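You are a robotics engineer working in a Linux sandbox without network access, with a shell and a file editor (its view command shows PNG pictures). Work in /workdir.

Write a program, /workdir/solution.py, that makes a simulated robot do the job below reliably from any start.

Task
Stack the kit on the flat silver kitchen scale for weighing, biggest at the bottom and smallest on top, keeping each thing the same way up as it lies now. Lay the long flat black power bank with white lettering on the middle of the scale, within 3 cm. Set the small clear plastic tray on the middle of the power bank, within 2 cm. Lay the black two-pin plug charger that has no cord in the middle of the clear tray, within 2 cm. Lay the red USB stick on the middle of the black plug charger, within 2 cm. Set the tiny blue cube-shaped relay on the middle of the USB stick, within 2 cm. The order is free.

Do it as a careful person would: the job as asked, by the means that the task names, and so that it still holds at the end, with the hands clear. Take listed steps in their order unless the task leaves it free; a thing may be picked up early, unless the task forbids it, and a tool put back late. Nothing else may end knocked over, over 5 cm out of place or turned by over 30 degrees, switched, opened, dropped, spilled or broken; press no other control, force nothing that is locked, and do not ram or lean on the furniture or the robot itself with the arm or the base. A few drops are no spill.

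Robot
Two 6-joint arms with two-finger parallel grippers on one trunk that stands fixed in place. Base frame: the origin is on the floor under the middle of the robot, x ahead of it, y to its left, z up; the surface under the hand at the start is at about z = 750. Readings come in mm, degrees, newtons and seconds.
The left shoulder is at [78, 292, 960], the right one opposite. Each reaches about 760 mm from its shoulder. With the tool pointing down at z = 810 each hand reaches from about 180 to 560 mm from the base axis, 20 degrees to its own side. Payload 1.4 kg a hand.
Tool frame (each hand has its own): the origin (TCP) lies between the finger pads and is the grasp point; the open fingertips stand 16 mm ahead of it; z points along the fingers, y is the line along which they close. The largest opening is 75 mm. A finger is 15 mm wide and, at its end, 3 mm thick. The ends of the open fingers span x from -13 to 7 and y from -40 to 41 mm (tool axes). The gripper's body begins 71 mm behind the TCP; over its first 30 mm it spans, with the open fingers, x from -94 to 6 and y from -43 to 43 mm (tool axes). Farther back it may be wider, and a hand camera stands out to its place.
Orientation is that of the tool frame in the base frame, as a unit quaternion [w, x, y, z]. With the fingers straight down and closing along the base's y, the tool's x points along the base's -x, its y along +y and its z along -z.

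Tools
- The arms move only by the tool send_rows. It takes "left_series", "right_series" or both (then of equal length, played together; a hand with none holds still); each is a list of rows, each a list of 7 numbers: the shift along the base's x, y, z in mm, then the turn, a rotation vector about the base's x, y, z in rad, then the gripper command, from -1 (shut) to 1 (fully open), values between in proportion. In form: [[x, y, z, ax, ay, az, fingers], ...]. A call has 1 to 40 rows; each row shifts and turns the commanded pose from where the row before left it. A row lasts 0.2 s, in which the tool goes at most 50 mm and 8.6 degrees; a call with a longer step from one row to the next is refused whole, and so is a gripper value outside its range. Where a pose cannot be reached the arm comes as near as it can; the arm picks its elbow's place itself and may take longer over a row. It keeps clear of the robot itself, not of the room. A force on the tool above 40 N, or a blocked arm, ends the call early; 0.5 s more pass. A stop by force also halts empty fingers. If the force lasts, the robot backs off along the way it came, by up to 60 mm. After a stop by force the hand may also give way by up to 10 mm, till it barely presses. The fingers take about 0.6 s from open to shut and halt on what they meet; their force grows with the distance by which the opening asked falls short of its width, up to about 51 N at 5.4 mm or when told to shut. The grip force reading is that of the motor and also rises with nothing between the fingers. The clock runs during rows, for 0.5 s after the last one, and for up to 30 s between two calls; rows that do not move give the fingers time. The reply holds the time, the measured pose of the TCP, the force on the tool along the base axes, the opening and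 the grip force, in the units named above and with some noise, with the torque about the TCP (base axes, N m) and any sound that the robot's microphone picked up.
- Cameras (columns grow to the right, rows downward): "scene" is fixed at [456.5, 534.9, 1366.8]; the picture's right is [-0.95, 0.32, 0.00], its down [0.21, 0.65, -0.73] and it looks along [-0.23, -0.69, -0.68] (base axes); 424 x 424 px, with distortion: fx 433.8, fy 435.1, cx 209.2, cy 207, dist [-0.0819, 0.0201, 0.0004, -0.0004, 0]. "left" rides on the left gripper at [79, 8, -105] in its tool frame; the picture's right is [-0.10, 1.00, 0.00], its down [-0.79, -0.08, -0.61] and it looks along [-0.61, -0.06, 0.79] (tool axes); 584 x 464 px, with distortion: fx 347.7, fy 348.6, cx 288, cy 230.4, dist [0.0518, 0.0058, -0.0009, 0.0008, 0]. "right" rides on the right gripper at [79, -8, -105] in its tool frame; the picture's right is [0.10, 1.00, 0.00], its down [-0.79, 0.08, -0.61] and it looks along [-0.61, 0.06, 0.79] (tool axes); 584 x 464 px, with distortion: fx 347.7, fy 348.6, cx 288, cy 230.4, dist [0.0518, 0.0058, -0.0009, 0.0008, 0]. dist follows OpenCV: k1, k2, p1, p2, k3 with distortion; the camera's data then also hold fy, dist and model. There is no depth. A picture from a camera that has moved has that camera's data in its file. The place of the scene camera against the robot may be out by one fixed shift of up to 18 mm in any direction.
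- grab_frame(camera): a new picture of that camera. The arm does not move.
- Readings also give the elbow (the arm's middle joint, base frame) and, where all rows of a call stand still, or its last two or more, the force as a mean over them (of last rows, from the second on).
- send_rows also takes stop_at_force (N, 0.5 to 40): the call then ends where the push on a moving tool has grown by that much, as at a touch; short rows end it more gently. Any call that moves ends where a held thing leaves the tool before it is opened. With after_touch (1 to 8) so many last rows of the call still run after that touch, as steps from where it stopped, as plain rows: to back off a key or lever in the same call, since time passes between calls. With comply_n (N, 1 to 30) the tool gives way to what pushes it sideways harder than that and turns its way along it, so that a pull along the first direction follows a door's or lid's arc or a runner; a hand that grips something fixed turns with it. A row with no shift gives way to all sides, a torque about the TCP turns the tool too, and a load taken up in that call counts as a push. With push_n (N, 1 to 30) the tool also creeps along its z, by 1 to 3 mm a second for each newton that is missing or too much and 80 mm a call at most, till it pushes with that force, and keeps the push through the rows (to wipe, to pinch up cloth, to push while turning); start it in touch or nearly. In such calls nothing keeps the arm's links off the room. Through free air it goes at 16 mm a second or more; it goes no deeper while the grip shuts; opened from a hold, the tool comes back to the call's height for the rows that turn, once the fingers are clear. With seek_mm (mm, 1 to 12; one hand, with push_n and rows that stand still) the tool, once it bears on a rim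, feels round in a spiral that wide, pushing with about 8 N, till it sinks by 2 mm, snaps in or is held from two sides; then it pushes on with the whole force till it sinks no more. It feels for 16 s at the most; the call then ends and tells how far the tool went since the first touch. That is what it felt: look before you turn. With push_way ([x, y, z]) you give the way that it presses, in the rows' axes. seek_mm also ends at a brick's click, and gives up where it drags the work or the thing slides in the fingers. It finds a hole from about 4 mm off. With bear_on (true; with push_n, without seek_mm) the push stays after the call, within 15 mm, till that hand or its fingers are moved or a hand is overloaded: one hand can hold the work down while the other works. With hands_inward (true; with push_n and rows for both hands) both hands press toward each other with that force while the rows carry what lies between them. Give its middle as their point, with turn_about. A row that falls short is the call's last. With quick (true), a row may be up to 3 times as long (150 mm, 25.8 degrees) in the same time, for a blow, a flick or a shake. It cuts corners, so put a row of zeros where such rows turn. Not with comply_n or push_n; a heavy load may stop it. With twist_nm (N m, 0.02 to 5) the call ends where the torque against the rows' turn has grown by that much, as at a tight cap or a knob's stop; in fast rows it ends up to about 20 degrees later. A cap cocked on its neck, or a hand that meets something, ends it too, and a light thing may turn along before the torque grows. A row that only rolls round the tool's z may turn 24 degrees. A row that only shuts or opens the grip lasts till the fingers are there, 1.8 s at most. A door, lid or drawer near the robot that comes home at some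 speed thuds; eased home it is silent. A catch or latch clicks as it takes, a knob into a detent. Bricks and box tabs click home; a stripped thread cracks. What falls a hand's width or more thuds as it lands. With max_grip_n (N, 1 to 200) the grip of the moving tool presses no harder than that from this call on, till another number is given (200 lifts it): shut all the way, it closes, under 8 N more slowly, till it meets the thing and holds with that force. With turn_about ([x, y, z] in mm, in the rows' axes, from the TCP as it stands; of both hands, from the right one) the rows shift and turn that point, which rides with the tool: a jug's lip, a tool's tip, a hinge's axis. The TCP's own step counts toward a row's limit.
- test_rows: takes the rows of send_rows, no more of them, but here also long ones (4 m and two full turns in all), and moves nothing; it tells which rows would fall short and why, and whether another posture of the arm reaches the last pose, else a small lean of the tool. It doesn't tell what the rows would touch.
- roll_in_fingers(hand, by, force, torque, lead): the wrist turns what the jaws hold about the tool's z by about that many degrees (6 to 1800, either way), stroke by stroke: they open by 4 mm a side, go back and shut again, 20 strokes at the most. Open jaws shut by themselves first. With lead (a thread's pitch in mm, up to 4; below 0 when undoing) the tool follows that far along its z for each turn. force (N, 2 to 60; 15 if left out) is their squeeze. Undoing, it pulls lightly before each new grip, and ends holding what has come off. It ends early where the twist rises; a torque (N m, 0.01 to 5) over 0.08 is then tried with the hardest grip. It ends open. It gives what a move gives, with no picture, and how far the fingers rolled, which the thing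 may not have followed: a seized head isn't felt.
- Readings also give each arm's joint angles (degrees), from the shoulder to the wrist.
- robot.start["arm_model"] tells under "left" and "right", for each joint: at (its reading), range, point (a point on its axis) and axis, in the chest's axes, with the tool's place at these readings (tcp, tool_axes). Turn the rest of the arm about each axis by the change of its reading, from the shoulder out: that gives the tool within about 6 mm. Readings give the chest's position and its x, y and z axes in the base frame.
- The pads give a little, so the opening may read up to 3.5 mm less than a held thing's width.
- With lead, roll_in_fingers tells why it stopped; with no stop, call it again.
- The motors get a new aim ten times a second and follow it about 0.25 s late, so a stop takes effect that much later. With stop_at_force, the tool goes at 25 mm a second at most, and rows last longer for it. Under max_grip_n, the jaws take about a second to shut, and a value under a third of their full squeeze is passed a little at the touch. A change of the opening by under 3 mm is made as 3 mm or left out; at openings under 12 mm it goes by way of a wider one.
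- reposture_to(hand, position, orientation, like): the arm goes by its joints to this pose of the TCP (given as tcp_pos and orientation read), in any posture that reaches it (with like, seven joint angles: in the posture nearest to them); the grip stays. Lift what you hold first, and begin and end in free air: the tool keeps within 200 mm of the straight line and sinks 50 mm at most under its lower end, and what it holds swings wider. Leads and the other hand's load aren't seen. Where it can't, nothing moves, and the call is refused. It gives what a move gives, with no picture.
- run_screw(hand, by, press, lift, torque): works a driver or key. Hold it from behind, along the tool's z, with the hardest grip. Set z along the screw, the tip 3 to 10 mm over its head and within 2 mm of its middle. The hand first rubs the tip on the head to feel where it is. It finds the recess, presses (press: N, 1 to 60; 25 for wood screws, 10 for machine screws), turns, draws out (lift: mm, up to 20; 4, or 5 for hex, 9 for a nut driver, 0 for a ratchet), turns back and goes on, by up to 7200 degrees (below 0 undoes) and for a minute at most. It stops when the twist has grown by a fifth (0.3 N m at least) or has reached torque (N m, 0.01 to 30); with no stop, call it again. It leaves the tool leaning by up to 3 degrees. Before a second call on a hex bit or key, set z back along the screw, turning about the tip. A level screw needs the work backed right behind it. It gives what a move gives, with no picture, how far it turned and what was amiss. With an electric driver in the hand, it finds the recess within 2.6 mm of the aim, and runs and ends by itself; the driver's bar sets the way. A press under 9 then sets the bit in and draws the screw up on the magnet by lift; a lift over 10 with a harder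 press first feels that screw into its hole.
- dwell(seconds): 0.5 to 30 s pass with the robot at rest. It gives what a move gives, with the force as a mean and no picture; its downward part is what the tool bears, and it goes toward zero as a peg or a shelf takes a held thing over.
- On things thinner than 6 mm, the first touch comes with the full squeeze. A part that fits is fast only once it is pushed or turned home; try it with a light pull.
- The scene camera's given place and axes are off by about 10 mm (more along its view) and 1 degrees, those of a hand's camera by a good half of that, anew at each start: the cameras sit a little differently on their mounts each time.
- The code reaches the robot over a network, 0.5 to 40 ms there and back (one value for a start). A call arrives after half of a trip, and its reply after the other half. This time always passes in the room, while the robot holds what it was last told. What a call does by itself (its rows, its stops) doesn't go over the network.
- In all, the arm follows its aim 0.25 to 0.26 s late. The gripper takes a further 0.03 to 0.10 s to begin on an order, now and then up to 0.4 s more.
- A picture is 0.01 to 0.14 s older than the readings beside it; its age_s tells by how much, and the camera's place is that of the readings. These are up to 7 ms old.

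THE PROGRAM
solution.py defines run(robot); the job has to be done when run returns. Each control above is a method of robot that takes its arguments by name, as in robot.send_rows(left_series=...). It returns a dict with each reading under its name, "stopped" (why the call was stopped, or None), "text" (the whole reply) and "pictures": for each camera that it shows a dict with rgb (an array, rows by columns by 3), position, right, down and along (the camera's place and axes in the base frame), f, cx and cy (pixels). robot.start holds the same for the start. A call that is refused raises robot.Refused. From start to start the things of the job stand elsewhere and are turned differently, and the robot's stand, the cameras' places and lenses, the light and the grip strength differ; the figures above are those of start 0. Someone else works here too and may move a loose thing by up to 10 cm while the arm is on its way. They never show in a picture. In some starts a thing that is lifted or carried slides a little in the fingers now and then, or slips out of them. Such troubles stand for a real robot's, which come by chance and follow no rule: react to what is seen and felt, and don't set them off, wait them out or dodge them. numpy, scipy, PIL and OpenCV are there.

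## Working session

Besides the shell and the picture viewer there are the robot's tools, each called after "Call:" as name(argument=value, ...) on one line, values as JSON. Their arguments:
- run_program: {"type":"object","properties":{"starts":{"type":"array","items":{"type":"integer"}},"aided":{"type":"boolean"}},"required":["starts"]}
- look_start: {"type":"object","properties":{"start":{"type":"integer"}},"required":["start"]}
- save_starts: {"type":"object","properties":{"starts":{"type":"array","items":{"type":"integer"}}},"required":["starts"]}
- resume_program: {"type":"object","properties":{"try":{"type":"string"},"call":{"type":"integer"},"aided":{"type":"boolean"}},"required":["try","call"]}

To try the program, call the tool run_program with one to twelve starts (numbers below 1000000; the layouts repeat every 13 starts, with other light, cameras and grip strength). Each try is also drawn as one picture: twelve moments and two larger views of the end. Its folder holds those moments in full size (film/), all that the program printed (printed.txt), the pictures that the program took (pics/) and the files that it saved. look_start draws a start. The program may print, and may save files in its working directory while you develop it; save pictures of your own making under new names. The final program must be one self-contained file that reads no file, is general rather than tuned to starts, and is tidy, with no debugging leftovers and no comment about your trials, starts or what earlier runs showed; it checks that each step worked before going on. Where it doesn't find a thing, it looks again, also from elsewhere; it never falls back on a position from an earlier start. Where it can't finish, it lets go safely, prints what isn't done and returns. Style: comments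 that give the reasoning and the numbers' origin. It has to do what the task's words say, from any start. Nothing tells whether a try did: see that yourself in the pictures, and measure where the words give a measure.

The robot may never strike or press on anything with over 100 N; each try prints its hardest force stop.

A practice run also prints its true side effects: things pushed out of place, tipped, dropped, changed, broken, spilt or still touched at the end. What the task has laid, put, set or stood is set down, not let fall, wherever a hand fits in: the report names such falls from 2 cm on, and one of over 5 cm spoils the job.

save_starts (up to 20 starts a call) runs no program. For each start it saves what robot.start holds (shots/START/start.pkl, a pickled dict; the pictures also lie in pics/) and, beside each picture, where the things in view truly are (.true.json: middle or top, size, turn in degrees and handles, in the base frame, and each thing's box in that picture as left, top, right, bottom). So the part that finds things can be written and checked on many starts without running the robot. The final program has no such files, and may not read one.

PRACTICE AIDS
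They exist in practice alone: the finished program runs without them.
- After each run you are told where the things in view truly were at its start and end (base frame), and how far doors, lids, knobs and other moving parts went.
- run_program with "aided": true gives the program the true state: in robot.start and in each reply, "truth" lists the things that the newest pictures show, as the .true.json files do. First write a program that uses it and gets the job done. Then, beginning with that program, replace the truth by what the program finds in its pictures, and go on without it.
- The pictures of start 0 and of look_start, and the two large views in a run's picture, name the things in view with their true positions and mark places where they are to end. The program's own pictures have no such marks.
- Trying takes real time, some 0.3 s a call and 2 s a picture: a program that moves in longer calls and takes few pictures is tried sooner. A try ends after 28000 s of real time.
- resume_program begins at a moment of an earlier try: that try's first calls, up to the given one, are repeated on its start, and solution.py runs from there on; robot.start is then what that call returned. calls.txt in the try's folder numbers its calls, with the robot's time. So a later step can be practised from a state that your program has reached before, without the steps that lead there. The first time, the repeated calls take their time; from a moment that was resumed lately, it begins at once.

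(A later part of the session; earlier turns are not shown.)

```bash
cd /workdir; cat src/30_view.py src/40_world.py
```

```text
# ---------------------------------------------------------------- one picture

def camera_pose(picture):
    T = pose(picture["position"])
    left, _, right = np.linalg.svd(np.array([picture["right"], picture["down"], picture["along"]]).T)
    T[:3, :3] = left @ right
    return T


def sample(image, pixels):
    """The image's values at pixels of any shape (..., 2); zero outside of it."""
    count = pixels.size // 2
    sheet = np.zeros((count // 256 + 1, 256, 2), np.float32)    # remap wants the pixels laid out as a picture
    sheet.reshape(-1, 2)[:count] = pixels.reshape(-1, 2)
    values = cv2.remap(image, sheet, None, cv2.INTER_LINEAR)
    return values.reshape(-1, *image.shape[2:])[:count].reshape(pixels.shape[:-1] + image.shape[2:])


class View:
    """A picture with its lens. Points are in the camera's axes."""

    def __init__(self, camera, picture, joints):
        self.camera, self.picture, self.joints = camera, picture, joints
        self.rgb = cv2.GaussianBlur(picture["rgb"].astype(np.float32), (0, 0), 0.7)
        # Differences of logarithms change little with the light and with the camera's colour cast.
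        red, green, blue = cv2.split(np.log(cv2.GaussianBlur(self.rgb, (0, 0), 0.8) + 4))
        self.tones = cv2.merge([green, red - green, blue - green])
        self.grain = 2.5 * np.median(np.abs(self.rgb - cv2.GaussianBlur(self.rgb, (0, 0), 1.2)))
        self.wood_tone = np.median(self.tones, axis=(0, 1))
        self.wood = np.zeros_like(green)                     # how much each pixel looks like the desk
        self.open = np.zeros(green.shape, np.uint8)          # 1 where the picture shows the room
        self.open[4:-4, 4:-4] = 1

    def learn_wood(self, desk):
        """Most of the given points on the desk are bare wood. Shadows darken it but keep its hue."""
        pixels = self.pixels(desk)
        seen = sample(self.tones, pixels)[self.shows(pixels)]
        if len(seen):
            self.wood_tone = np.median(seen, axis=0)
            off = (self.tones - self.wood_tone - (-0.15, 0.03, 0)) / (0.9, 0.2, 0.13)
            self.wood = np.exp(-0.25 * np.square(np.square(off).sum(-1))).astype(np.float32)

    def likeness(self, thing, inner, outer, slack=1.0):
        """How well (0 to 1) the colour at the inner pixels fits the thing, against the wood at the outer
        pixels or, with None, against the picture's wood as a whole."""
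        wood = self.wood_tone if outer is None else sample(self.tones, outer)
        off = (sample(self.tones, inner) - wood - thing.tone) / thing.tone_spread
        return np.exp(-0.5 * np.square(off / slack).sum(-1))

    def pixels(self, points):
        lens = self.picture
        depth = np.maximum(points[..., 2], 1)
        x, y = np.clip(points[..., 0] / depth, -3, 3), np.clip(points[..., 1] / depth, -3, 3)
        k1, k2, p1, p2, _ = lens["dist"]
        r2 = x * x + y * y
        radial = 1 + r2 * (k1 + r2 * k2)
        return np.stack([lens["f"] * (x * radial + 2 * p1 * x * y + p2 * (r2 + 2 * x * x)) + lens["cx"],
                         lens["fy"] * (y * radial + 2 * p2 * x * y + p1 * (r2 + 2 * y * y)) + lens["cy"]], -1)

    def shows(self, pixels):
        return sample(self.open, pixels) > 0

    def mask_gripper(self, tool, width):
        """Shut out the hand's own fingers and all that lies behind their roots."""
        shapes = [np.array([(8, -90, -50), (8, 90, -50), (-60, 90, -90), (-60, -90, -90)])]
        for side in (1, -1):
            edge = finger(width, side)
            heel = edge[5] + (0, 0, -25)
            shapes += [edge[1:5], np.array([edge[0], edge[1], edge[4], edge[5], heel])]
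        covered = np.zeros_like(self.open)
        for shape in shapes:
            cv2.fillConvexPoly(covered, cv2.convexHull(self.pixels(apply(tool, shape)).astype(np.int32)), 1)
        self.open[cv2.dilate(covered, np.ones((11, 11), np.uint8)) > 0] = 0

    def line(self, corners, count):
        """Points spaced evenly in the picture along a chain of corners: the points, their pixels,
        and the normals in the picture that point to the chain's left."""
        rays = np.c_[corners[:, :2], np.ones(len(corners))] / np.maximum(corners[:, 2:], 1)
        along = np.r_[0, np.cumsum(np.linalg.norm(np.diff(rays[:, :2], axis=0), axis=1))]
        ends = []
        for part in (0.5, 0.51):
            at = np.array([np.interp((np.arange(count) + part) / count * along[-1], along, r) for r in rays.T]).T
            ends.append(np.c_[at[:, :2], np.ones(count)] / at[:, 2:])
        pixels = self.pixels(ends[0])
        step = self.pixels(ends[1]) - pixels
        step /= np.linalg.norm(step, axis=1, keepdims=True) + 1e-12
        return ends[0], pixels, step[:, ::-1] * (1, -1)

    def outline(self, body, count=None):
        """The same for the rim of a convex body, with the normals pointing outward."""
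        flat = (body[:, :2] / np.maximum(body[:, 2:], 1)).astype(np.float32)
        ring = cv2.convexHull(flat, returnPoints=False)[:, 0]
        count = count or int(np.clip(cv2.arcLength(flat[ring], True) * self.picture["f"] / 5, 16, 160))
        return self.line(body[np.r_[ring, ring[0]]], count)

    def edge_profiles(self, pixels, normals, shade, reach):
        """Half-pixel steps along each normal, and at each the merit of an edge there (0.5 for a faint one,
        3 at the most) and its exact place. The given shade counts most, but gloss can turn it round."""
        steps = np.arange(-math.ceil(reach) - 1, math.ceil(reach) + 1.1, 0.5)
        spots = pixels[:, None] + normals[:, None] * steps[:, None]
        across = normals[:, None, ::-1] * (1, -1)
        profile = sum(sample(self.rgb, spots + across * k) for k in (-2, -0.7, 0.7, 2)) / 4
        fall = profile[:, :-2] - profile[:, 2:]
        size = np.linalg.norm(fall, axis=2)
        fall = 0.6 * size if shade is None else np.maximum(fall @ np.array(shade, np.float32), 0.3 * size)
        before, top, after = fall[:, :-2], fall[:, 1:-1], fall[:, 2:]
        peak = (top >= before) & (top > after) & self.shows(spots[:, 2:-2])
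        strength = np.minimum(peak * top / np.hypot(0.02 * (profile[:, 2:-2].mean(2) + 20), self.grain), 9)
        places = steps[2:-2] + 0.25 * np.clip((before - after) / np.minimum(before - 2 * top + after, -1e-6), -1, 1)
        return steps[2:-2], strength ** 3.5 / (strength ** 3 + 1), places

    def edges(self, pixels, normals, shade, reach):
        """For each pixel, how far along its normal the best edge within reach lies, and how sure (0 to 1) it is."""
        steps, merit, places = self.edge_profiles(pixels, normals, shade, reach)
        best = np.arange(len(pixels)), (merit * np.exp(-0.5 * (steps / reach) ** 2)).argmax(1)
        return places[best], np.minimum(merit[best], 1)


def pixel_slopes(view, points, origin):
    """How the points' pixels move (n x 2 x 6) as their body is nudged about its origin."""
    moves = [np.cross(np.radians(axis), points - origin) for axis in np.eye(3)] + list(np.eye(3))
    return np.stack([(view.pixels(points + 0.01 * move) - view.pixels(points)) / 0.01 for move in moves], -1)


def behind(points, T, thing):
    """Which points (camera axes) are hidden by a thing that has the pose T in the camera."""
    back = inverse(T)
    eye, ray = back[:3, 3], apply(back, points) - back[:3, 3] + 1e-9
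    low, high = (thing.low - (1, 1, -1) - eye) / ray, (thing.high + (1, 1, 0.5) - eye) / ray
    enter, leave = np.minimum(low, high).max(1), np.maximum(low, high).min(1)
    return (enter < leave) & (enter < 1) & (leave > 0)


# ---------------------------------------------------------------- what is known of the room

# What may be wrong in an arm's readings, as (expected values, standard deviations). Poses are a turn in
# degrees and a shift. The sizes come from fitting this model to pictures of things at known places.
ARM_ERRORS = {
    "foot": ([0, -0.7, 0, 0, 0, 0], [0.6, 0.7, 0.6, 15, 15, 15]),
    "joints": ([0] * 6, [0.5, 0.7, 0.7, 3, 3, 3]),
    "sag": ([0, 1.5, 0.4, 8, 7.5, 0], [0.01, 0.8, 0.8, 3, 3, 3]),     # degrees per metre of the hand's lever
    "mount": ([0] * 6, [0.4, 0.4, 0.4, 6, 6, 6]),
    "rest": ([0] * 6, [0.12, 0.12, 0.12, 0.6, 0.6, 0.6]),      # unexplained; changes as the arm moves
}
SCENE_ERRORS = ([0] * 6, [1, 1, 1, 12, 12, 12])
MATCH = 0.5    # the share of an outline that has to lie on edges for the thing to count as seen there


def point_weight(pixels):
    """Errors along one outline hang together, so it counts as 25 points at the most."""
    return min(1, 5 / math.sqrt(len(pixels)))


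class World:
    """A Kalman filter over the errors of the arms and cameras and the poses of the things."""

    def __init__(self, start, arms):
        self.arms, self.things = arms, make_things()
        self.scene = camera_pose(start["pictures"]["scene"])
        self.mounts = {h: inverse(read_pose(start, h)) @ camera_pose(start["pictures"][h]) for h in HANDS}
        self.last_looked = {h: arms[h].joints for h in HANDS}
        priors = {(h, part): prior for h in HANDS for part, prior in ARM_ERRORS.items()}
        priors["scene"] = SCENE_ERRORS
        priors.update({thing: ([0] * 6, [1] * 6) for thing in self.things})
        self.slot = {key: slice(6 * i, 6 * i + 6) for i, key in enumerate(priors)}
        self.state = np.concatenate([mean for mean, _ in priors.values()]).astype(float)
        self.cov = np.diag(np.concatenate([spread for _, spread in priors.values()]) ** 2.0)
        # However wrong the joints are, the fingertips lie within some millimetres of their reading.
        for hand in HANDS:
            joints = joints_for(hand, shifted(hand_turn(0), (380, ARM_FOOT[hand][1] * 0.7, 850)))
            (T,), (slopes,) = self.linearised(lambda x: [self.tool(hand, x, joints)], self.state)
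            miss = (link_poses(hand, joints)[-1] - T)[:3, 3]
            self.state, self.cov = self.corrected(self.state, slopes[3:] / 8, miss / 8)

    # -- poses, for the best estimate or for another state x

    def tool(self, hand, x=None, joints=None):
        """Where the tool truly is when the joints read so (as they do now, if left out)."""
        x = self.state if x is None else x
        joints = self.arms[hand].joints if joints is None else joints
        foot, offsets, sag, _, rest = (x[self.slot[hand, part]] for part in ARM_ERRORS)
        T = link_poses(hand, joints + offsets + sag * hand_levers(hand, tuple(joints)))[-1]
        base = pose(ARM_FOOT[hand])
        return nudged(nudged(base, foot) @ inverse(base) @ T, rest)

    def joints_to_read(self, hand, T):
        """What the joints have to read for the tool to be truly at T."""
        foot, offsets, sag, _, rest = (self.state[self.slot[hand, part]] for part in ARM_ERRORS)
        base = pose(ARM_FOOT[hand])
        joints = joints_for(hand, base @ inverse(nudged(base, foot)) @ nudged(T, -rest)) - offsets
        return joints - sag * hand_levers(hand, tuple(joints))

    def mount(self, hand, x):
        return nudged(self.mounts[hand], x[self.slot[hand, "mount"]])

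    def camera(self, view, x=None):
        x = self.state if x is None else x
        if view.camera == "scene":
            return nudged(self.scene, x[self.slot["scene"]])
        return self.tool(view.camera, x, view.joints) @ self.mount(view.camera, x)

    def frame(self, carrier, x=None):
        """The pose of a thing, of a hand's tool, or (None) of the room."""
        x = self.state if x is None else x
        if carrier is None:
            return np.eye(4)
        if carrier in HANDS:
            return self.tool(carrier, x)
        return self.frame(carrier.parent, x) @ carrier.anchor @ nudged(np.eye(4), x[self.slot[carrier]])

    def bounds(self, thing):
        """The pose and size of the box round the whole thing, with its pins or plug."""
        length, width, height = thing.size
        return self.frame(thing) @ thing.along(0.5), (length + thing.prong_length, width, height)

    @property
    def known(self):
        return [thing for thing in self.things if thing.anchor is not None]

    # -- the filter

    def linearised(self, poses_for, x):
        """Some poses at the state x, and for each how it changes with the state (6 x n)."""
        poses = poses_for(x)
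        slopes = [[difference(A, B) / 0.02 for A, B in zip(poses, poses_for(x + step))]
                  for step in np.eye(len(x)) * 0.02]
        return poses, np.transpose(slopes, (1, 2, 0))

    def corrected(self, x, slopes, misses):
        """State and covariance after measurements of unit variance that were linearised at x."""
        information = slopes.T @ slopes
        cov = np.linalg.solve(np.eye(len(x)) + self.cov @ information, self.cov)
        cov = (cov + cov.T) / 2
        return self.state + cov @ slopes.T @ (misses + slopes @ (x - self.state)), cov

    def loosen(self, key, spread, keep=1.0):
        """Keep that share of a part of the state and add fresh doubt to it."""
        slot = self.slot[key]
        self.state[slot] *= keep
        self.cov[slot] *= keep
        self.cov[:, slot] *= keep
        self.cov[slot, slot] += np.diag(np.square(spread))

    def put(self, thing, parent, T, spread):
        """Forget where the thing was: it is at T, carried by the parent."""
        thing.parent, thing.anchor = parent, inverse(self.frame(parent)) @ T
        self.loosen(thing, spread, keep=0.0)

    def lose(self, thing):
        """Where the thing is, and what lay on it, is no longer known."""
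        for above in self.known:
            if above.parent is thing:
                self.lose(above)
        thing.last, thing.parent, thing.anchor = self.frame(thing), None, None

    def spotted(self, thing, support, T, view):
        """A search found the thing at T. That holds against the camera, wherever this truly is."""
        self.put(thing, support, T, (0.05, 0.05, 10, 50, 50, 0.05))
        (seen,), (slopes,) = self.linearised(
            lambda x: [inverse(self.camera(view, x)) @ self.frame(thing, x)], self.state)
        across = slopes[3:5] - np.outer(seen[:2, 3] / seen[2, 3], slopes[5])
        self.state, self.cov = self.corrected(self.state, across / 2.5, np.zeros(2))

    # -- pictures

    def view(self, camera, picture):
        """Make a picture that was just taken ready for use."""
        view = View(camera, picture, self.arms[camera].joints if camera in HANDS else None)
        if camera in HANDS:
            # The unexplained error is a new one after some 30 degrees of travel in the joints.
            keep = math.exp(-np.abs(view.joints - self.last_looked[camera]).sum() / 30) * 0.97
            self.loosen((camera, "rest"), np.array(ARM_ERRORS["rest"][1]) * math.sqrt(1 - keep ** 2), keep)
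            self.last_looked[camera] = view.joints
            if not self.knows_mount(camera):
                self.fit_fingers(view)
            view.mask_gripper(inverse(self.mount(camera, self.state)), self.arms[camera].width)
        strip = np.mgrid[390:570:6, -560:400:6, DESK:DESK + 1].reshape(3, -1).T
        view.learn_wood(apply(inverse(self.camera(view)), strip))
        return view

    def knows_mount(self, hand):
        return np.diag(self.cov)[self.slot[hand, "mount"]].sum() < 20

    def fit_fingers(self, view):
        """The fingers are fixed to the tool, so their outline tells how the camera sits on it."""
        hand = view.camera

        def outline(tool):
            lines = []
            for side in (1, -1):
                edge = apply(tool, finger(self.arms[hand].width, side))
                for i, first, last, count in ((0, 0.25, 0.97, 16), (1, 0.08, 0.92, 10), (2, 0.2, 0.8, 2),
                                              (3, 0.2, 0.85, 5), (4, 0.02, 0.6, 22)):
                    ends = np.array([edge[i] + (edge[i + 1] - edge[i]) * part for part in (first, last)])
                    lines.append(view.line(ends[::-side], count))
            return [np.concatenate(part) for part in zip(*lines)]

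        x, slot = self.state.copy(), self.slot[hand, "mount"]
        if not self.knows_mount(hand):
            points, _, normals = outline(inverse(self.mount(hand, x)))
            shifts = np.mgrid[-18:19:1.5, -18:19:1.5, -21:22:3].reshape(3, -1).T
            pixels = view.pixels(points - shifts[:, None])
            red = cv2.GaussianBlur(view.tones[..., 0] + view.tones[..., 1], (0, 0), 1)
            score = np.tanh(3 * (sample(red, pixels + 3 * normals) - sample(red, pixels - 3 * normals)))
            best = shifts[(score * view.shows(pixels)).mean(1).argmax()]
            x[slot][3:] += self.mount(hand, x)[:3, :3] @ best
        for reach in (6, 4, 2, 2):
            (tool,), (slopes,) = self.linearised(lambda x: [inverse(self.mount(hand, x))], x)
            points, pixels, normals = outline(tool)
            offsets, sure = view.edges(pixels, normals, (-1, -0.3, 0), reach)
            rows = np.einsum("nij,ni->nj", pixel_slopes(view, points, tool[:3, 3]), normals) @ slopes
            weights = 0.7 * (sure > 0.9) / np.hypot(1, offsets / (reach / 4))
            x, cov = self.corrected(x, rows * weights[:, None], offsets * weights)
        share = np.mean((np.abs(offsets) < 1) & (sure > 0.9))
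        if share > 0.7:
            self.state, self.cov = x, cov
        return share

    def _outlines(self, view, things, x):
        """For each thing, the part of its outline that the picture should show: pixels, normals,
        the pixels' slopes against the state, and the share of the whole outline."""
        def in_camera(x):
            back = inverse(self.camera(view, x))
            return [back @ self.frame(thing, x) for thing in self.known]

        poses, slopes = (dict(zip(self.known, part)) for part in self.linearised(in_camera, x))
        found = {}
        for thing in things:
            body = apply(poses[thing], thing.body)
            if body[:, 2].min() < 20:
                continue
            points, pixels, normals = view.outline(body)
            seen = view.shows(pixels)
            for other in self.known:
                if other is not thing and not other.clear and other is not thing.parent:
                    seen &= ~behind(points, poses[other], other)
            if seen.sum() >= 8:
                moves = pixel_slopes(view, points[seen], poses[thing][:3, 3]) @ slopes[thing]
                found[thing] = pixels[seen], normals[seen], moves, seen.mean()
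        return found

    def _rough_match(self, view, things):
        """A state that brings the outlines near their places: the best on a grid along the three
        directions in which the doubt of the state moves them the most."""
        outlines = self._outlines(view, [thing for thing in things if thing.parent is None], self.state)
        if not outlines:
            return self.state
        root = np.linalg.cholesky(self.cov + 1e-9 * np.eye(len(self.cov)))
        moves = np.concatenate([m.reshape(-1, len(root)) / math.sqrt(len(m) * len(outlines))
                                for _, _, m, _ in outlines.values()]) @ root
        _, spreads, ways = np.linalg.svd(moves, full_matrices=False)
        halves = np.minimum(spreads[:3] * 3.5 / 3, (24, 24, 12)).astype(int)     # steps of some 3 pixels
        grid = np.array(list(itertools.product(*[np.linspace(-3.5, 3.5, 2 * n + 1) * (n > 0) for n in halves])))
        changes = root @ ways[:3].T
        score = -0.015 * np.square(grid).sum(1)
        for thing, (pixels, normals, moves, share) in outlines.items():
            few = slice(None, None, max(1, len(pixels) // 24))
            spots = pixels[few] + np.einsum("nik,gk->gni", moves[few] @ changes, grid)
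            inner, outer = spots - 3 * normals[few], spots + 4 * normals[few]
            score += share * (view.likeness(thing, inner, outer) * view.shows(inner) * view.shows(outer)).mean(1)
        return self.state + changes @ grid[score.argmax()]

    def _edge_match(self, view, things, x):
        """Draw many states from the doubt, pull the outlines of each onto the nearest edges and keep the
        best. A single pull would often end on a wrong edge, of which clear and glossy things have many."""
        outlines = self._outlines(view, things, x)
        if not outlines:
            return x
        root = np.linalg.cholesky(self.cov + 1e-9 * np.eye(len(x)))
        slopes = np.concatenate([np.einsum("nij,ni->nj", moves, normals) for _, normals, moves, _ in outlines.values()]) @ root
        weights = np.concatenate([np.full(len(pixels), point_weight(pixels)) for pixels, *_ in outlines.values()])
        ways = np.linalg.svd(slopes * weights[:, None], full_matrices=False)[2][:14]
        slopes, start = slopes @ ways.T, ways @ np.linalg.solve(root, x - self.state)
        reach = min(4 + 3 * np.linalg.norm(slopes, axis=1).max(), 45)
        profiles = [view.edge_profiles(pixels, normals, thing.shade, reach) for thing, (pixels, normals, *_) in outlines.items()]
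        steps, merit = profiles[0][0], np.concatenate([profile[1] for profile in profiles])

        def at(table, states):
            index = np.clip(np.rint(2 * ((states - start) @ slopes.T - steps[0])), 0, len(steps) - 1)
            return table[np.arange(len(table)), index.astype(int)]

        draws = np.random.default_rng(0).normal(size=(600, len(start))) * np.linspace(0, 1.3, 600)[:, None]
        states = draws + start * (np.arange(600) % 2)[:, None]
        for blur, keep in ((3, 150), (1.8, 50), (1, 1)):
            kernel = np.exp(-0.5 * ((steps[:, None] - steps) / blur) ** 2)
            nearness = merit @ kernel + 0.15
            pull = merit @ (kernel * (steps[:, None] - steps)) / nearness
            gain = weights ** 2 / blur ** 2
            inverse_stiffness = inverse(slopes.T * gain @ slopes + np.eye(len(start)))
            for _ in range(4):
                states = states + (at(pull, states) * gain @ slopes - states) @ inverse_stiffness
            scores = np.log(at(nearness, states)) @ weights ** 2 - np.square(states).sum(1)
            states = states[np.argsort(-scores)[:keep]]
        return x + root @ ways.T @ (states[0] - start)

    def _fine_match(self, view, things, x):
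        """Bring the outlines onto the edges. Returns the state, its covariance and, for each thing, the
        share of its outline in view and the share of that which lies on an edge."""
        x, cov, shares = self._edge_match(view, things, x), self.cov, {}
        for reach in (3, 2, 2):
            rows, misses, shares = [], [], {}
            for thing, (pixels, normals, moves, seen) in self._outlines(view, things, x).items():
                offsets, sure = view.edges(pixels, normals, thing.shade, reach)
                weights = point_weight(pixels) * sure / np.hypot(0.7, offsets / (reach / 2.5))
                rows.append(np.einsum("nij,ni->nj", moves, normals) * weights[:, None])
                misses.append(offsets * weights)
                shares[thing] = seen, np.mean(sure * np.exp(-0.5 * (offsets / 1.2) ** 2))
            if rows:
                x, cov = self.corrected(x, np.concatenate(rows), np.concatenate(misses))
        return x, cov, shares

    def fit(self, view, things=None):
        """Fit the things' outlines to the picture and learn from those that match. Returns the shares
        of all that the picture should show."""
        things, report = self.known if things is None else things, {}
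        while things:
            x, cov, shares = self._fine_match(view, things, self._rough_match(view, things))
            report.update(shares)
            if all(matched >= MATCH for _, matched in shares.values()):
                self.state, self.cov = x, cov
                for thing in shares:
                    self._vote_on_prongs(view, thing)
                break
            things = sorted(shares, key=lambda thing: shares[thing][1])[1:]
        return report

    def allow_for_move(self, view, thing, spread):
        """Add that much doubt to the thing's pose, if its outline then matches clearly better."""
        def share():
            return self._fine_match(view, [thing], self.state)[2].get(thing, (0, 1))[1]

        still, cov = share(), self.cov.copy()
        self.loosen(thing, spread)
        if still < 0.9 and share() > max(still + 0.08, MATCH + 0.1):
            return True
        self.cov = cov
        return False

    def adopt(self, thing, support, T, view):
        """Take over what a search found, if the outline bears it out. A search can't tell the yaw of a
        nearly square thing, so several are tried."""
        before, trials = (self.state.copy(), self.cov.copy(), thing.parent, thing.anchor, thing.prong_votes), []
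        for yaw in range(0, 180, 30) if thing.size[0] < 1.25 * thing.size[1] else [0]:
            self.spotted(thing, support, T @ pose(turn=(0, 0, yaw)), view)
            x, cov, shares = self._fine_match(view, [thing], self.state)
            trials.append((shares.get(thing, (0, 0))[1], (x, cov, support, thing.anchor, 0.0)))
            self.state, self.cov = before[0].copy(), before[1].copy()
        share, after = max(trials, key=lambda trial: trial[0])
        self.state, self.cov, thing.parent, thing.anchor, thing.prong_votes = after if share >= MATCH else before
        if share >= MATCH:
            self._vote_on_prongs(view, thing)
        return share >= MATCH

    def _vote_on_prongs(self, view, thing):
        """At the end that has the pins or the plug, their lines differ from what lies on both sides."""
        if not thing.prongs or (thing.parent is not None and abs(thing.prong_votes) > 0.5):
            return
        T = inverse(self.camera(view)) @ self.frame(thing)
        lengths = thing.size[0] / 2 + thing.prong_length * np.linspace(0.3, 0.85, 6)
        pixels = view.pixels(apply(T, [[[(end * x, y, z) for y in (middle, *sides)]
                                        for x in lengths for middle, z, *sides in thing.prongs] for end in (1, -1)]))
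        tones = sample(view.tones, pixels) * (1, 3, 3)
        ridge = ((tones[:, :, 0] - tones[:, :, 1]) * (tones[:, :, 0] - tones[:, :, 2])).sum(-1)
        # Bare wood has no ridges at all, so an end that is hidden counts as a faint one.
        plus, minus = np.where(view.shows(pixels).all(2), np.sqrt(np.clip(ridge, 0, 0.25)), 0.12).mean(1)
        thing.prong_votes += (plus - minus) * 200 / T[2, 3]
```

```bash
cd /workdir; cat src/45_find.py src/50_arm.py
```

```text
# ---------------------------------------------------------------- searching the pictures
# A guess is a row (x, y, yaw). Points on the desk are complex numbers x + iy here, so that a
# product turns them.

WORK_AREA = ((250, -620), (750, 560))


def spots_of(guesses, points):
    """Points given in a thing's plane, for each guess."""
    turn = np.exp(1j * np.radians(guesses[:, 2:]))
    return (guesses[:, :1] + 1j * guesses[:, 1:2] + turn * np.asarray(points)).astype(np.complex64)


def pixels_of(view, camera, spots, height):
    points = np.stack([spots.real, spots.imag, DESK + height + 0 * spots.real], -1).astype(np.float32)
    return view.pixels(apply(inverse(camera).astype(np.float32), points))


def best_guesses(score, guesses, steps, keep=150):
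    """Beam search: three times halve the steps round the best guesses. score(guesses, step) rates them."""
    around = np.mgrid[-1:2, -1:2, -1:2].reshape(3, -1).T
    for level in range(4):
        if level:
            steps = steps / 2
            guesses = (guesses[:, None] + around * steps).reshape(-1, 3)
        scores = np.concatenate([score(guesses[i:i + 20000], steps[0]) for i in range(0, len(guesses), 20000)])
        order = np.argsort(-scores)[:20000]
        order = order[np.sort(np.unique(np.round(guesses[order] / steps / 2), axis=0, return_index=True)[1])[:keep]]
        guesses = guesses[order]
    return guesses, scores[order]


def body_scores(view, camera, thing, floor, guesses, step=0.0):
    """How much (0 to 1) the picture looks like the thing's body at each guess; nan if it isn't in view.
    floor is the height over the desk of what it lies on."""
    half, count = thing.high[:2], 2 if step > 3.9 else 5
    sides = np.repeat([1, 1j, -1, -1j], count)
    rim = sides * (1 + 1j * np.tile(np.linspace(-1, 1, 2 * count + 1)[1::2] * 0.85, 4))
    rim = rim.real * half[0] + 1j * rim.imag * half[1]
    pixel = np.linalg.norm(camera[:3, 3] - (*guesses[0, :2], DESK)) / view.picture["f"]
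    gap = max(0.8 * step, np.clip(2.3 * pixel, 2.5, half[1] * 0.6))
    inner, outer = spots_of(guesses, rim - gap * sides), spots_of(guesses, rim + 1.5 * gap * sides)
    # The outline runs along the foot of the sides that face the camera and along the top of the others.
    facing = ((complex(*camera[:2, 3]) - inner) * np.conj(outer - inner)).real > 0
    height = floor + np.where(facing, thing.low[2] + 0.4 * thing.shape[-1], thing.high[2] - 0.4 * thing.shape[-1])
    inner, outer = pixels_of(view, camera, inner, height), pixels_of(view, camera, outer, height)
    core = pixels_of(view, camera, spots_of(guesses, 0.55 * rim), floor + (thing.low[2] + thing.high[2]) / 2)
    seen = view.shows(inner) & view.shows(outer)
    change = sample(view.tones, inner) - sample(view.tones, outer)
    if floor:
        # Beside it is glossy steel or black plastic, so any change of colour may be its edge.
        ends = np.tanh(np.linalg.norm(change * (1, 3, 3), axis=-1) / (0.12 if thing.clear else 0.4))
        scores = ends * (0.5 if thing.clear else view.likeness(thing, inner, None, 1.7) * view.likeness(thing, core, None, 1.7))
    else:
        way = np.divide(thing.tone, np.square(thing.tone_spread))
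        ends = np.clip(change @ way / (0.7 * way @ thing.tone), 0, 1)
        scores = (view.likeness(thing, inner, outer) * (0.4 + 0.6 * view.likeness(thing, core, outer, 1.5))
                  * (0.3 + 0.7 * sample(view.wood, outer)))
    # The colour has to end on all four sides; that tells the USB stick from a red handle, for one.
    weakest = np.where(seen, ends, 0.5).reshape(-1, 4, count).mean(2).min(1)
    return np.where(seen.mean(1) > 0.55, np.where(seen, scores, 0.15).mean(1) * (0.5 + 0.5 * weakest), np.nan)


def outside_by(spots, T, size):
    """How far the spots lie outside the footprint of a box at the pose T."""
    own = (spots - complex(*T[:2, 3])) * np.exp(-1j * math.radians(yaw_of(T)))
    return np.hypot(np.maximum(np.abs(own.real) - size[0] / 2, 0), np.maximum(np.abs(own.imag) - size[1] / 2, 0))


def covered(world, spots, support, but, margin):
    """Which spots of a support lie under a known thing, or within the margin of one."""
    taken = np.zeros(spots.shape, bool)
    for thing in world.known:
        if thing.parent is support and thing is not but:
            taken |= outside_by(spots, *world.bounds(thing)) <= margin
    return taken


def search(world, thing, support, views, area=WORK_AREA):
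    """The thing's likeliest pose on the support by all these pictures: its mean score in them, the pose,
    and the picture that shows it best."""
    length, width, _ = thing.size
    step = np.clip(width / 5, 4, 12 if support is None else 5)
    turns = math.ceil(math.pi * length / 2.6 / step)       # so that the ends move little more than a step
    places = np.mgrid[area[0][0]:area[1][0]:step, area[0][1]:area[1][1]:step].reshape(2, -1).T
    places = places[~covered(world, places @ (1, 1j), support, thing, width / 4)]
    floor = 0.0
    if support:
        floor = world.frame(support)[2, 3] + support.deck - DESK
        places = places[outside_by(places @ (1, 1j), *world.bounds(support)) < 4]
    cameras, found = [world.camera(view) for view in views], []
    for view, camera in zip(views, cameras) if len(places) else ():
        pixels = pixels_of(view, camera, places @ (1, 1j), floor + (thing.low[2] + thing.high[2]) / 2)
        seen = view.shows(pixels)
        if seen.any():
            # Only the places whose colour is most like the thing's are worth trying at every yaw.
            likely = places[seen][np.argsort(-view.likeness(thing, pixels[seen], None, 5))[:3000]]
            guesses = np.c_[np.repeat(likely, turns, 0), np.tile(np.arange(turns) * 180 / turns, len(likely))]
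            found.append(best_guesses(lambda g, s: np.nan_to_num(body_scores(view, camera, thing, floor, g, s)),
                                      guesses, np.array([step, step, 180 / turns]))[0])
    if not found:
        return 0.0, None, None
    guesses = np.concatenate(found)
    scores = np.array([body_scores(view, camera, thing, floor, guesses) for view, camera in zip(views, cameras)])
    best = np.nansum(scores - 0.12, axis=0).argmax()
    (x, y, yaw), scores = guesses[best], scores[:, best]
    nearness = np.nan_to_num(scores / [math.dist(c[:2, 3], (x, y)) + c[2, 3] - DESK for c in cameras])
    return (np.nansum(scores) / max(1, np.isfinite(scores).sum()), level_pose(x, y, DESK + floor, yaw),
            views[nearness.argmax()])


def find_tall_box(world, views):
    """The clear box shows only as thin lines with wood on both sides: its foot and its upright corners."""
    x, y = TALL_BOX[0] / 2, TALL_BOX[1] / 2
    lines = [((-x, 15 - y, 0), (-x, y - 15, 0), 14), ((15 - x, -y, 0), (x - 15, -y, 0), 14),
             ((3 - x, 3 - y, 10), (3 - x, 3 - y, 140), 6), ((x - 3, 3 - y, 10), (x - 3, 3 - y, 140), 6)]
    points = np.concatenate([np.linspace(a, b, n) for a, b, n in lines])
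    ways = np.concatenate([np.tile(np.subtract(b, a) / math.dist(a, b), (n, 1)) for a, b, n in lines])
    maps = []
    for view in views:
        dx, dy = (cv2.Sobel(np.log(view.rgb.sum(2) + 12), -1, *order) / 8 for order in ((1, 0), (0, 1)))
        # Gradients with their angle doubled add up along a line, whichever side is the darker.
        grain = cv2.GaussianBlur(cv2.merge([dx * dx - dy * dy, 2 * dx * dy]), (0, 0), 2)
        plain = cv2.GaussianBlur(view.wood, (0, 0), 4) ** 3 * view.open
        maps.append((view, world.camera(view), grain / (np.linalg.norm(grain, axis=2) + 0.022 ** 2)[..., None] * plain[..., None]))

    def score(guesses, _):
        total = 0
        for view, camera, grain in maps:
            here, ahead = (pixels_of(view, camera, spots_of(guesses, p[:, :2] @ (1, 1j)), p[:, 2])
                           for p in (points, points + ways))
            way = np.exp(2j * np.angle((ahead - here) @ (1, 1j)))
            total = total - ((sample(grain, here) @ (1, 1j)) * np.conj(way)).real.mean(1)
        return total

    guesses = np.mgrid[330:600:5, 280:720:5, -9:10:3].reshape(3, -1).T.astype(float)
    for thing in world.known:
        guesses = guesses[(np.abs(guesses[:, :2] - world.frame(thing)[:2, 3]) > (x, y)).any(1)]
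    guesses, scores = best_guesses(score, guesses, np.array([5, 5, 3.0]))
    return level_pose(*guesses[0, :2], DESK, guesses[0, 2]), scores[0]


def cluttered_spots(world, views):
    """The spots that are not bare desk, by the pictures' vote; what lies under the kit counts as bare."""
    grid = np.mgrid[230:680:5, -330:380:5]
    spots = (grid[0] + 1j * grid[1]).ravel()
    points = np.c_[spots.real, spots.imag, np.full(len(spots), DESK)]
    votes, voters = np.zeros(len(spots)), np.zeros(len(spots))
    for view in views:
        back = inverse(world.camera(view))
        pixels = view.pixels(apply(back, points))
        seen = view.shows(pixels)
        for thing in world.known:
            seen &= ~behind(apply(back, points), back @ world.frame(thing), thing)
        votes += seen * (sample(view.wood, pixels) > 0.55)
        voters += seen
    taken = (votes <= 0.6 * voters) & ~covered(world, spots, None, world.things[0], 8)
    # Single spots are glints or the shadows of the kit.
    taken = cv2.morphologyEx(taken.reshape(grid[0].shape).astype(np.uint8), cv2.MORPH_OPEN, np.ones((3, 3)))
    return spots[taken.ravel() > 0]


# ---------------------------------------------------------------- moving an arm

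FULL_OPEN = 75.0
# How far friction leaves each joint behind its command, degrees (measured).
FRICTION = np.array([0.18, 0.66, 0.34, 0.22, 0.30, 0.27])
# In a pose's error, one degree weighs as much as 0.8 mm.
ERROR_WEIGHTS = np.array([0.8, 0.8, 0.8, 1, 1, 1])


class Arm:
    """Drives one arm by its read joint angles and makes up for the friction in them."""

    def __init__(self, robot, hand):
        self.robot, self.hand = robot, hand
        self.reply = robot.start
        self.opening = FULL_OPEN
        self.command = read_pose(self.reply, hand)
        self.droop = np.zeros(6)    # what each joint needs on top of its friction, learnt on the way

    @property
    def joints(self):
        return joints_for(self.hand, read_pose(self.reply, self.hand))

    @property
    def width(self):
        return self.reply[self.hand + "_grip_width"]

    def _send(self, commands, still, **options):
        """Send joint commands as rows, then some rows at rest."""
        grip, rows, reached = 2 * self.opening / FULL_OPEN - 1, [], [self.command]
        for joints in commands:
            step = difference(reached[-1], link_poses(self.hand, joints)[-1])
            parts = 1 + int(max(np.linalg.norm(step[:3]) / 8, np.linalg.norm(step[3:]) / 48))     # a row's limits
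            # The robot keeps a tenth of a mm of each shift; rounding here keeps that from adding up.
            step = np.r_[(step[:3] / parts).round(2), (step[3:] / parts).round(1)]
            for _ in range(parts):
                reached.append(nudged(reached[-1], step))
                rows.append([*step[3:], *np.radians(step[:3]), grip])
        rows = np.array(rows + [[0] * 6 + [grip]] * still, float).tolist()
        for first in range(0, len(rows), 40):
            try:
                self.reply = self.robot.send_rows(**{self.hand + "_series": rows[first:first + 40]}, **options)
            except self.robot.Refused as refusal:
                raise Trouble(f"the {self.hand} arm refused a move: {refusal}") from refusal
            self.command = reached[min(first + 40, len(reached) - 1)]
            why = self.reply["stopped"] or ("out of reach" in self.reply["text"] and "out of reach")
            if why:
                self.command = read_pose(self.reply, self.hand)
                raise Trouble(f"the {self.hand} arm stopped: {why}")

    def _lead_through(self, wanted, boldness=1.0):
        """Command each joint ahead of where it is wanted, by its friction on the side to which it goes."""
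        commands, way = [], np.zeros(6)
        for before, joints in zip(wanted, wanted[1:]):
            way = np.clip(way + (joints - before) / 0.15, -1, 1)
            commands.append(joints + self.droop + boldness * FRICTION * way)
        self._send(commands, 1)
        # The limit keeps a blocked arm from pressing with more than some 10 N.
        self.droop = np.clip(self.droop + 0.5 * boldness * (wanted[-1] - self.joints), -1, 1)

    def follow(self, path, speed):
        """Go through these joint angles, easing in and out, at no more than speed mm a row."""
        path = np.array([self.joints, *path])
        poses = [link_poses(self.hand, q)[-1] for q in path]
        # Near a straight elbow the wrist truly swings out, unseen by the readings, if this measure of
        # the stretch changes by more than 2 a row (measured with the hand's camera).
        stretches = np.abs(np.diff(1000 / np.maximum(path[:, 2] - 13.8, 10)))
        # One degree of turn counts as 5 mm, so that 35 mm a row stay under the 8.6 degrees allowed.
        legs = [max(np.linalg.norm((B - A)[:3, 3]), 5 * np.linalg.norm(turn_between(A, B)), stretch * speed / 1.3, 1e-3)
                for A, B, stretch in zip(poses, poses[1:], stretches)]
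        along = np.r_[0, np.cumsum(legs)]
        count = max(2, math.ceil(along[-1] / speed) + 2)
        pace = np.minimum(np.minimum(np.arange(count) + 1, count - np.arange(count)) / 3, 1)
        stations = np.r_[0, np.cumsum(pace)] / pace.sum() * along[-1]
        wanted = np.array([np.interp(stations, along, path[:, j]) for j in range(6)]).T
        self._lead_through(wanted)
        # Friction alone leaves it within 10 mm and 1 degree.
        miss = difference(read_pose(self.reply, self.hand), poses[-1])
        if np.linalg.norm(miss[3:]) > 25 or np.linalg.norm(miss[:3]) > 4:
            self.droop = np.zeros(6)
            self._lead_through(wanted[:-9:-1])
            raise Trouble(f"the {self.hand} arm met something on its way")

    def settle(self, goal, tolerance, tries=8):
        """Inch the joints toward the goal till the tool is within the tolerance. Returns the error that is left."""
        wanted = link_poses(self.hand, goal)[-1]
        slopes = np.array([difference(wanted, link_poses(self.hand, goal + step)[-1]) * ERROR_WEIGHTS
                           for step in np.eye(6)]).T
        boldness, before = 1.0, np.zeros(6)
        for left in range(tries, -1, -1):
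            miss = difference(read_pose(self.reply, self.hand), wanted) * ERROR_WEIGHTS
            if np.linalg.norm(miss) < tolerance or not left:
                return np.linalg.norm(miss)
            # An overshoot shows that the friction is less than thought.
            boldness *= 0.6 if miss @ before < -0.3 * before @ before else min(1.15, 1 / boldness)
            before = miss
            # Damping leaves out the joint moves that cancel each other; each one adds its own scatter.
            step = slopes.T @ np.linalg.solve(slopes @ slopes.T + np.eye(6), miss)
            self._lead_through(np.linspace(self.joints, self.joints + 0.8 * step, 3), boldness)

    def set_opening(self, opening, force=200):
        self.opening = float(np.clip(opening, 0, FULL_OPEN))
        self._send([], 3, max_grip_n=force)
```

```bash
cd /workdir; cat src/60_plan.py
```

```text
# ---------------------------------------------------------------- choosing grips and ways

LOOK_HEIGHT = 75.0    # over a grip; from there the hand's camera sees the whole thing and its neighbours


@dataclass(eq=False)
class Grip:
    pose: np.ndarray    # of the tool in the thing's frame
    axis: int           # the thing's axis along which the fingers close
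    opening: float      # on the way down
    lean: float
    cost: float


@functools.lru_cache
def grips(thing):
    """Ways to take a thing, the best first. A tilt keeps the pads flat on its sides, a lean doesn't."""
    found = []
    for yaw, tilt, lean in itertools.product(thing.grip_yaws, (0, 6, 12, 18, 24, 30, -6, -12, -18, -24),
                                             (0, 5, -5, 12, -12, 18, -18, 24, -24, 30, -30)):
        axis = 0 if yaw % 180 else 1
        opening, turn = min(thing.size[axis] + 14, FULL_OPEN), hand_turn(yaw, tilt, lean)
        tips = apply(turn, [(x, y * (opening / 2 + 2), 16) for x in (7.5, -5) for y in (1, -1)])[:, 2]
        if np.ptp(tips) + thing.tip_height < thing.size[2] + 4 + 3 * (lean != 0) and abs(lean) * thing.size[axis] < 480:
            pad = apply(turn, (1, 0, 10))
            found.append(Grip(shifted(turn, (-pad[0], -pad[1], thing.tip_height - tips.min())), axis, opening, lean,
                              abs(tilt - 2) ** 2 / 25 + 2.5 * abs(lean) + 3 * (thing.size[axis] > min(thing.size[:2]))))
    return sorted(found, key=lambda grip: grip.cost)


@functools.lru_cache
def hand_spheres(opening):
    """The gripper as spheres (x, y, z, radius) in tool axes, from the robot's description and pictures."""
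    def chain(corners, radius=0):
        return [(*p, radius) for a, b in zip(corners, corners[1:])
                for p in np.linspace(a, b, int(math.dist(a, b) / max(6, radius)) + 2)]

    spheres = chain([(-44, 0, -90), (-44, 0, -200)], 32) + [(84, 0, -110, 32)]      # motor, camera
    for z in (-52, -90):
        spheres += chain([(10, 45, z), (-100, 45, z), (-100, -45, z), (10, -45, z), (10, 45, z)])
    edges = [(10.3, 22.5, -54), (9.6, 6.7, -14), (8.4, 2.6, 15), (7.5, 0, 16), (-5, 0, 16), (-5, 2.6, 15),
             (-60, 15, -35), (-100, 23, -52), (-60, 0, -50), (-5, 0, 16)]
    for side in (1, -1):
        spheres += chain((np.array(edges) + (0, opening / 2, 0)) * (1, side, 1))
    return np.array(spheres)


def lift_needed(spheres, boxes, beside, above):
    """By how much the spheres have to rise to pass over each box that they come this close beside."""
    spots, lowest, need = spheres[:, :2] @ (1, 1j), spheres[:, 2] - spheres[:, 3], 0.0
    for T, size in boxes:
        near = outside_by(spots, T, size) <= spheres[:, 3] + beside
        if near.any():
            need = max(need, T[2, 3] + size[2] + above - lowest[near].min())
    return need


@dataclass
class Move:
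    thing: Thing
    hand: str
    grip: Grip
    target: np.ndarray
    support: Thing      # None for the desk
    cost: float


class Planner:
    def __init__(self, world):
        self.world = world
        self.tall_box = None
        self.clutter = None     # spots that are not bare desk

    def boxes(self, but=(), brush=0):
        """What is in the way, as poses and sizes. Low things may be brushed by so many mm."""
        found = [self.world.bounds(thing) for thing in self.world.known if thing not in but and thing.parent not in HANDS]
        found = [(T, np.subtract(size, (2 * brush, 2 * brush, 0))) for T, size in found]
        # The box's walls stand a little outside the lines by which it was found.
        return found + ([] if self.tall_box is None else [(self.tall_box, np.add(TALL_BOX, (6, 6, 0)))])

    def spheres(self, hand, T, opening):
        """The hand and the wrist at the tool pose T, in the room."""
        own = hand_spheres(round(opening))
        pitch_joint, lean_joint = link_poses(hand, joints_for(hand, T))[3:5]
        wrist = [(*pitch_joint[:3, 3], 50)] + [(*apply(lean_joint, (x, 0, 0)), 32) for x in (-35, -60, -85)]
        return np.vstack([np.c_[apply(T, own[:, :3]), own[:, 3]], wrist])

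    def has_room(self, hand, T):
        """Whether the hand can be wide open at this tool pose."""
        return lift_needed(self.spheres(hand, T, FULL_OPEN), self.boxes(), 22, 14) <= 0

    def effort(self, hand, T, opening, boxes):
        """How awkward it is to come down to this tool pose; infinite where the arm can't or would bump."""
        cost = 0.0
        for height in (LOOK_HEIGHT, 0):
            joints = self.world.joints_to_read(hand, raised(T, height))
            room = np.minimum(joints - JOINT_LOW, JOINT_HIGH - joints)
            if room.min() < 0:
                return math.inf
            # A stretched arm is hard to set to the millimetre.
            cost += 0.3 * np.maximum(0, 12 - room).sum() + 0.3 * max(0, 55 - joints[2])
        spheres = self.spheres(hand, T, opening)
        for margin, penalty in ((3, math.inf), (6, 25), (10, 12), (16, 4)):
            if lift_needed(spheres, boxes, margin, 0.3 * margin) > 0:
                return cost + penalty
        return cost

    def takes(self, hand, thing, source, boxes):
        """The best grips with which this hand can take the thing from the source, each with its cost."""
        found = []
        for grip in grips(thing):
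            if found and grip.cost > found[0][0] + 40:
                break
            cost = grip.cost + self.effort(hand, source @ grip.pose, grip.opening, boxes)
            if cost < math.inf:
                found = sorted(found + [(cost, grip)], key=lambda take: take[0])
        return found

    def best_move(self, hand, thing, takes, targets, support, limit=math.inf):
        """The cheapest move under the limit, with one of these takes and to one of these targets, or None."""
        best, boxes = None, self.boxes([thing, *([support, *rests_on(support)] if support else [])])
        for (taking, grip), target in itertools.product(takes, targets):
            # Leaning fingers may tip the thing a little, which matters on the stack but not on the desk.
            cost = taking + (2.5 * abs(grip.lean) if support else 0)
            if cost < limit:
                cost += self.effort(hand, target @ grip.pose, grip.opening, boxes)
            if cost < limit:
                limit, best = cost, Move(thing, hand, grip, target, support, cost)
        return best

    def seats(self, thing, support):
        """The poses in which the thing lies on the middle of its support, lengthwise. With pins or a
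        plug, the middle is taken between that of the body and that of the whole, where it also balances."""
        deck = self.world.frame(support) @ support.along(1 / 3) @ pose((0, 0, support.deck))
        crosswise = support is self.world.things[0] or thing is self.world.things[-1]
        return [deck @ pose(turn=(0, 0, yaw)) @ thing.along(-1 / 3) for yaw in range(0, 360, 90 if crosswise else 180)]

    def free_places(self, thing, near=(400, 0)):
        """Poses on the bare desk with room for the fingers round the thing, the nearest to a point first.
        Both arms reach best near (400, 0)."""
        length, width = thing.size[0] + 2 * thing.prong_length, thing.size[1]
        grid = np.mgrid[230:680:5, -330:380:5]
        spots = (grid[0] + 1j * grid[1]).ravel()
        taken = np.concatenate([self.clutter, *[spots[outside_by(spots, *box) <= 0] for box in self.boxes([thing])]])
        places = [level_pose(x, y, DESK, yaw) for x in range(330, 600, 20) for y in range(-240, 260, 20)
                  for yaw in (0, 45, 90, 135)]
        places.sort(key=lambda T: math.dist(T[:2, 3], near))
        return (T for T in places if outside_by(taken, T, (length, width)).min() > 28)

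    def toward_seat(self, thing, support, brush=0):
        """The best move to the seat, or to a place from which the thing can go there; None if there is none."""
        source, seats = self.world.frame(thing), self.seats(thing, support)
        start, elsewhere = self.boxes([thing, *rests_on(thing)], brush), self.boxes([thing])
        takes = {hand: self.takes(hand, thing, source, start) for hand in HANDS}
        best, limit = None, math.inf
        for hand in HANDS:
            best = self.best_move(hand, thing, takes[hand], seats, support, limit) or best
            limit = best.cost if best else limit
        # Setting it down on the way is worth as much as a tilt of 25 degrees.
        least = 20 + min([cost for hand in HANDS for cost, _ in takes[hand]], default=math.inf)
        for place in itertools.islice(self.free_places(thing), 24):
            for first, second in itertools.product(HANDS, HANDS[::-1]):
                if limit > least + 3 and takes[first]:
                    again = [(grip.cost + self.effort(second, place @ grip.pose, grip.opening, elsewhere), grip)
                             for grip in grips(thing) if grip.cost < min(limit - least, 13)]
                    onward = self.best_move(second, thing, again, seats, support, limit - least)
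                    move = onward and self.best_move(first, thing, takes[first], [place, place @ pose(turn=(0, 0, 180))],
                                                     None, limit - 20 - onward.cost)
                    if move:
                        best, limit = move, move.cost + onward.cost + 20
        return best

    def aside(self, thing):
        """A move that takes the thing to a free place on the desk, or None."""
        source, start = self.world.frame(thing), self.boxes([thing, *rests_on(thing)])
        takes = {hand: self.takes(hand, thing, source, start) for hand in HANDS}
        places = (T for T in self.free_places(thing) if math.dist(T[:2, 3], source[:2, 3]) > 60)
        for place, hand in itertools.product(itertools.islice(places, 24), HANDS):
            move = takes[hand] and self.best_move(hand, thing, takes[hand], [place, place @ pose(turn=(0, 0, 180))],
                                                  None, takes[hand][0][0] + 20)
            if move and move.cost < min(take[0][0] for take in takes.values() if take) + 20:
                return move
        return None

    def next_move(self, thing, support):
        """What brings the thing nearer to its seat: first clearing the seat, then making room for the fingers."""
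        world = self.world
        on_seat = [other for other in world.known if other is not thing and support in rests_on(other)]
        move = self.aside(max(on_seat, key=lambda other: len(rests_on(other)))) if on_seat else self.toward_seat(thing, support)
        if not move and not on_seat:
            for other in world.known[1:]:
                if other is not thing and other.parent is None and any(
                        self.takes(hand, thing, world.frame(thing), self.boxes([thing, other])) for hand in HANDS):
                    move = move or self.aside(other)
            move = move or self.toward_seat(thing, support, brush=3) or self.toward_seat(thing, support, brush=6)
        if not move:
            raise Trouble(f"no move brings the {thing.name} nearer to its place")
        return move

    def place_for_load(self, hand, thing):
        """The nearest pose on the bare desk in which the hand can set down what it holds."""
        held, boxes = inverse(self.world.frame(thing)) @ self.world.tool(hand), self.boxes()
        for place in self.free_places(thing, self.world.frame(thing)[:2, 3]):
            for target in (place, place @ pose(turn=(0, 0, 180))):
                if self.effort(hand, target @ held, self.world.arms[hand].width + 11, boxes) < 20:
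                    return target
        raise Trouble(f"there is no free place for the {thing.name}")

    def viewpoints(self, spot, height):
        """Hands and tool poses, that high over the desk, whose cameras see the spot from several sides."""
        for hand in sorted(HANDS, key=lambda hand: math.dist(ARM_FOOT[hand][:2], spot)):
            outward = math.degrees(math.atan2(*np.subtract(spot, ARM_FOOT[hand][:2])[::-1]))
            for yaw in (0, 60, -60):
                for tilt in (0, 12, 24, -12):
                    # What lies 20 degrees ahead of the fingers' direction is clear of them in the picture.
                    ahead = (height + 105) * math.tan(math.radians(20 + tilt)) - 79 - 1.8 * tilt
                    T = shifted(hand_turn(outward + yaw, tilt), apply(level_pose(*spot, DESK + height, outward + yaw), (-ahead, 0, 0)))
                    if within_range(self.world.joints_to_read(hand, T), 0) and math.hypot(*T[:2, 3]) > 260 and self.has_room(hand, T):
                        yield hand, T
                        break

    def leg(self, hand, start, goal):
        """Tool poses along a direct way to the goal that rises over whatever stands in between, or None.
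        A load is carried low, so that it doesn't fall far if it slips."""
        world, boxes = self.world, self.boxes()
        load = [apply(inverse(world.tool(hand)) @ world.frame(thing), thing.body[::5]) for thing in world.known if thing.parent == hand]
        ends = np.array([joints_for(hand, start), joints_for(hand, goal)])
        length = math.dist(start[:2, 3], goal[:2, 3])
        parts = np.linspace(0, 1, 3 + int(length / 20 + np.abs(ends[1] - ends[0]).max() / 10))
        ways = []
        # The hand turns in the stretch from first to last. It goes straight, or in the joints' own arc.
        for first, last, straight in ((0, 1, True), (0, 0.5, True), (0.5, 1, True), (0.3, 0.7, True), (0, 1, False)):
            poses, lifts = [], []
            for part in parts:
                T = link_poses(hand, ends[0] + (ends[1] - ends[0]) * np.clip((part - first) / (last - first), 0, 1))[-1]
                if straight:
                    T[:3, 3] = start[:3, 3] + part * (goal - start)[:3, 3]
                if load:
                    T[2, 3] = max(start[2, 3] - 0.7 * part * length, goal[2, 3] - 0.7 * (1 - part) * length)
                spheres = np.vstack([self.spheres(hand, T, world.arms[hand].width),
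                                     *[np.c_[apply(T, points), np.full(len(points), 3)] for points in load]])
                beside = min(22, 2 + 0.4 * length * min(part, 1 - part))
                lifts.append(max(lift_needed(spheres, boxes, beside, 14),
                                 DESK + (24 if load else 65) - (spheres[:, 2] - spheres[:, 3]).min()))
                poses.append(T)
            heights = np.array([T[2, 3] for T in poses]) + lifts
            # Rise a step early and come down a step late, on slopes of 2 in 1 at the most.
            apart = np.maximum(np.abs(parts[:, None] - parts) - parts[1], 0) * length
            heights = np.maximum(heights, (np.where(np.array(lifts) > 0, heights, 0) - 2 * apart).max(1))
            poses = [raised(T, z - T[2, 3]) for T, z in zip(poses, heights)]
            poses += [raised(poses[-1], part * (goal[2, 3] + lifts[-1] - heights[-1])) for part in (0.25, 0.5, 0.75, 1)]
            if lifts[-1] < 25 and all(within_range(world.joints_to_read(hand, T), 3) for T in poses):
                ways.append((heights.mean() + 5 * (first + 1 - last) + 8 * (not straight), poses))
        return min(ways, key=lambda way: way[0])[1] if ways else None

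    def route(self, hand, goal):
        """Joint angles along a free way to the goal: direct, or by a point nearer the robot or higher up."""
        start = self.world.tool(hand)
        poses = self.leg(hand, start, goal)
        for rise, back, side, end in itertools.product((0, 70, 140), (70, 140, 0), (0, 90), (goal, start)):
            via = shifted(end, (-back, -math.copysign(side, end[1, 3]), rise))
            if poses is None and within_range(self.world.joints_to_read(hand, via), 0) and self.has_room(hand, via):
                first = self.leg(hand, start, via)
                second = first and self.leg(hand, first[-1], goal)
                poses = second and first + second
        if poses is None:
            raise Trouble(f"the {hand} arm has no free way")
        return [self.world.joints_to_read(hand, T) for T in poses]
```

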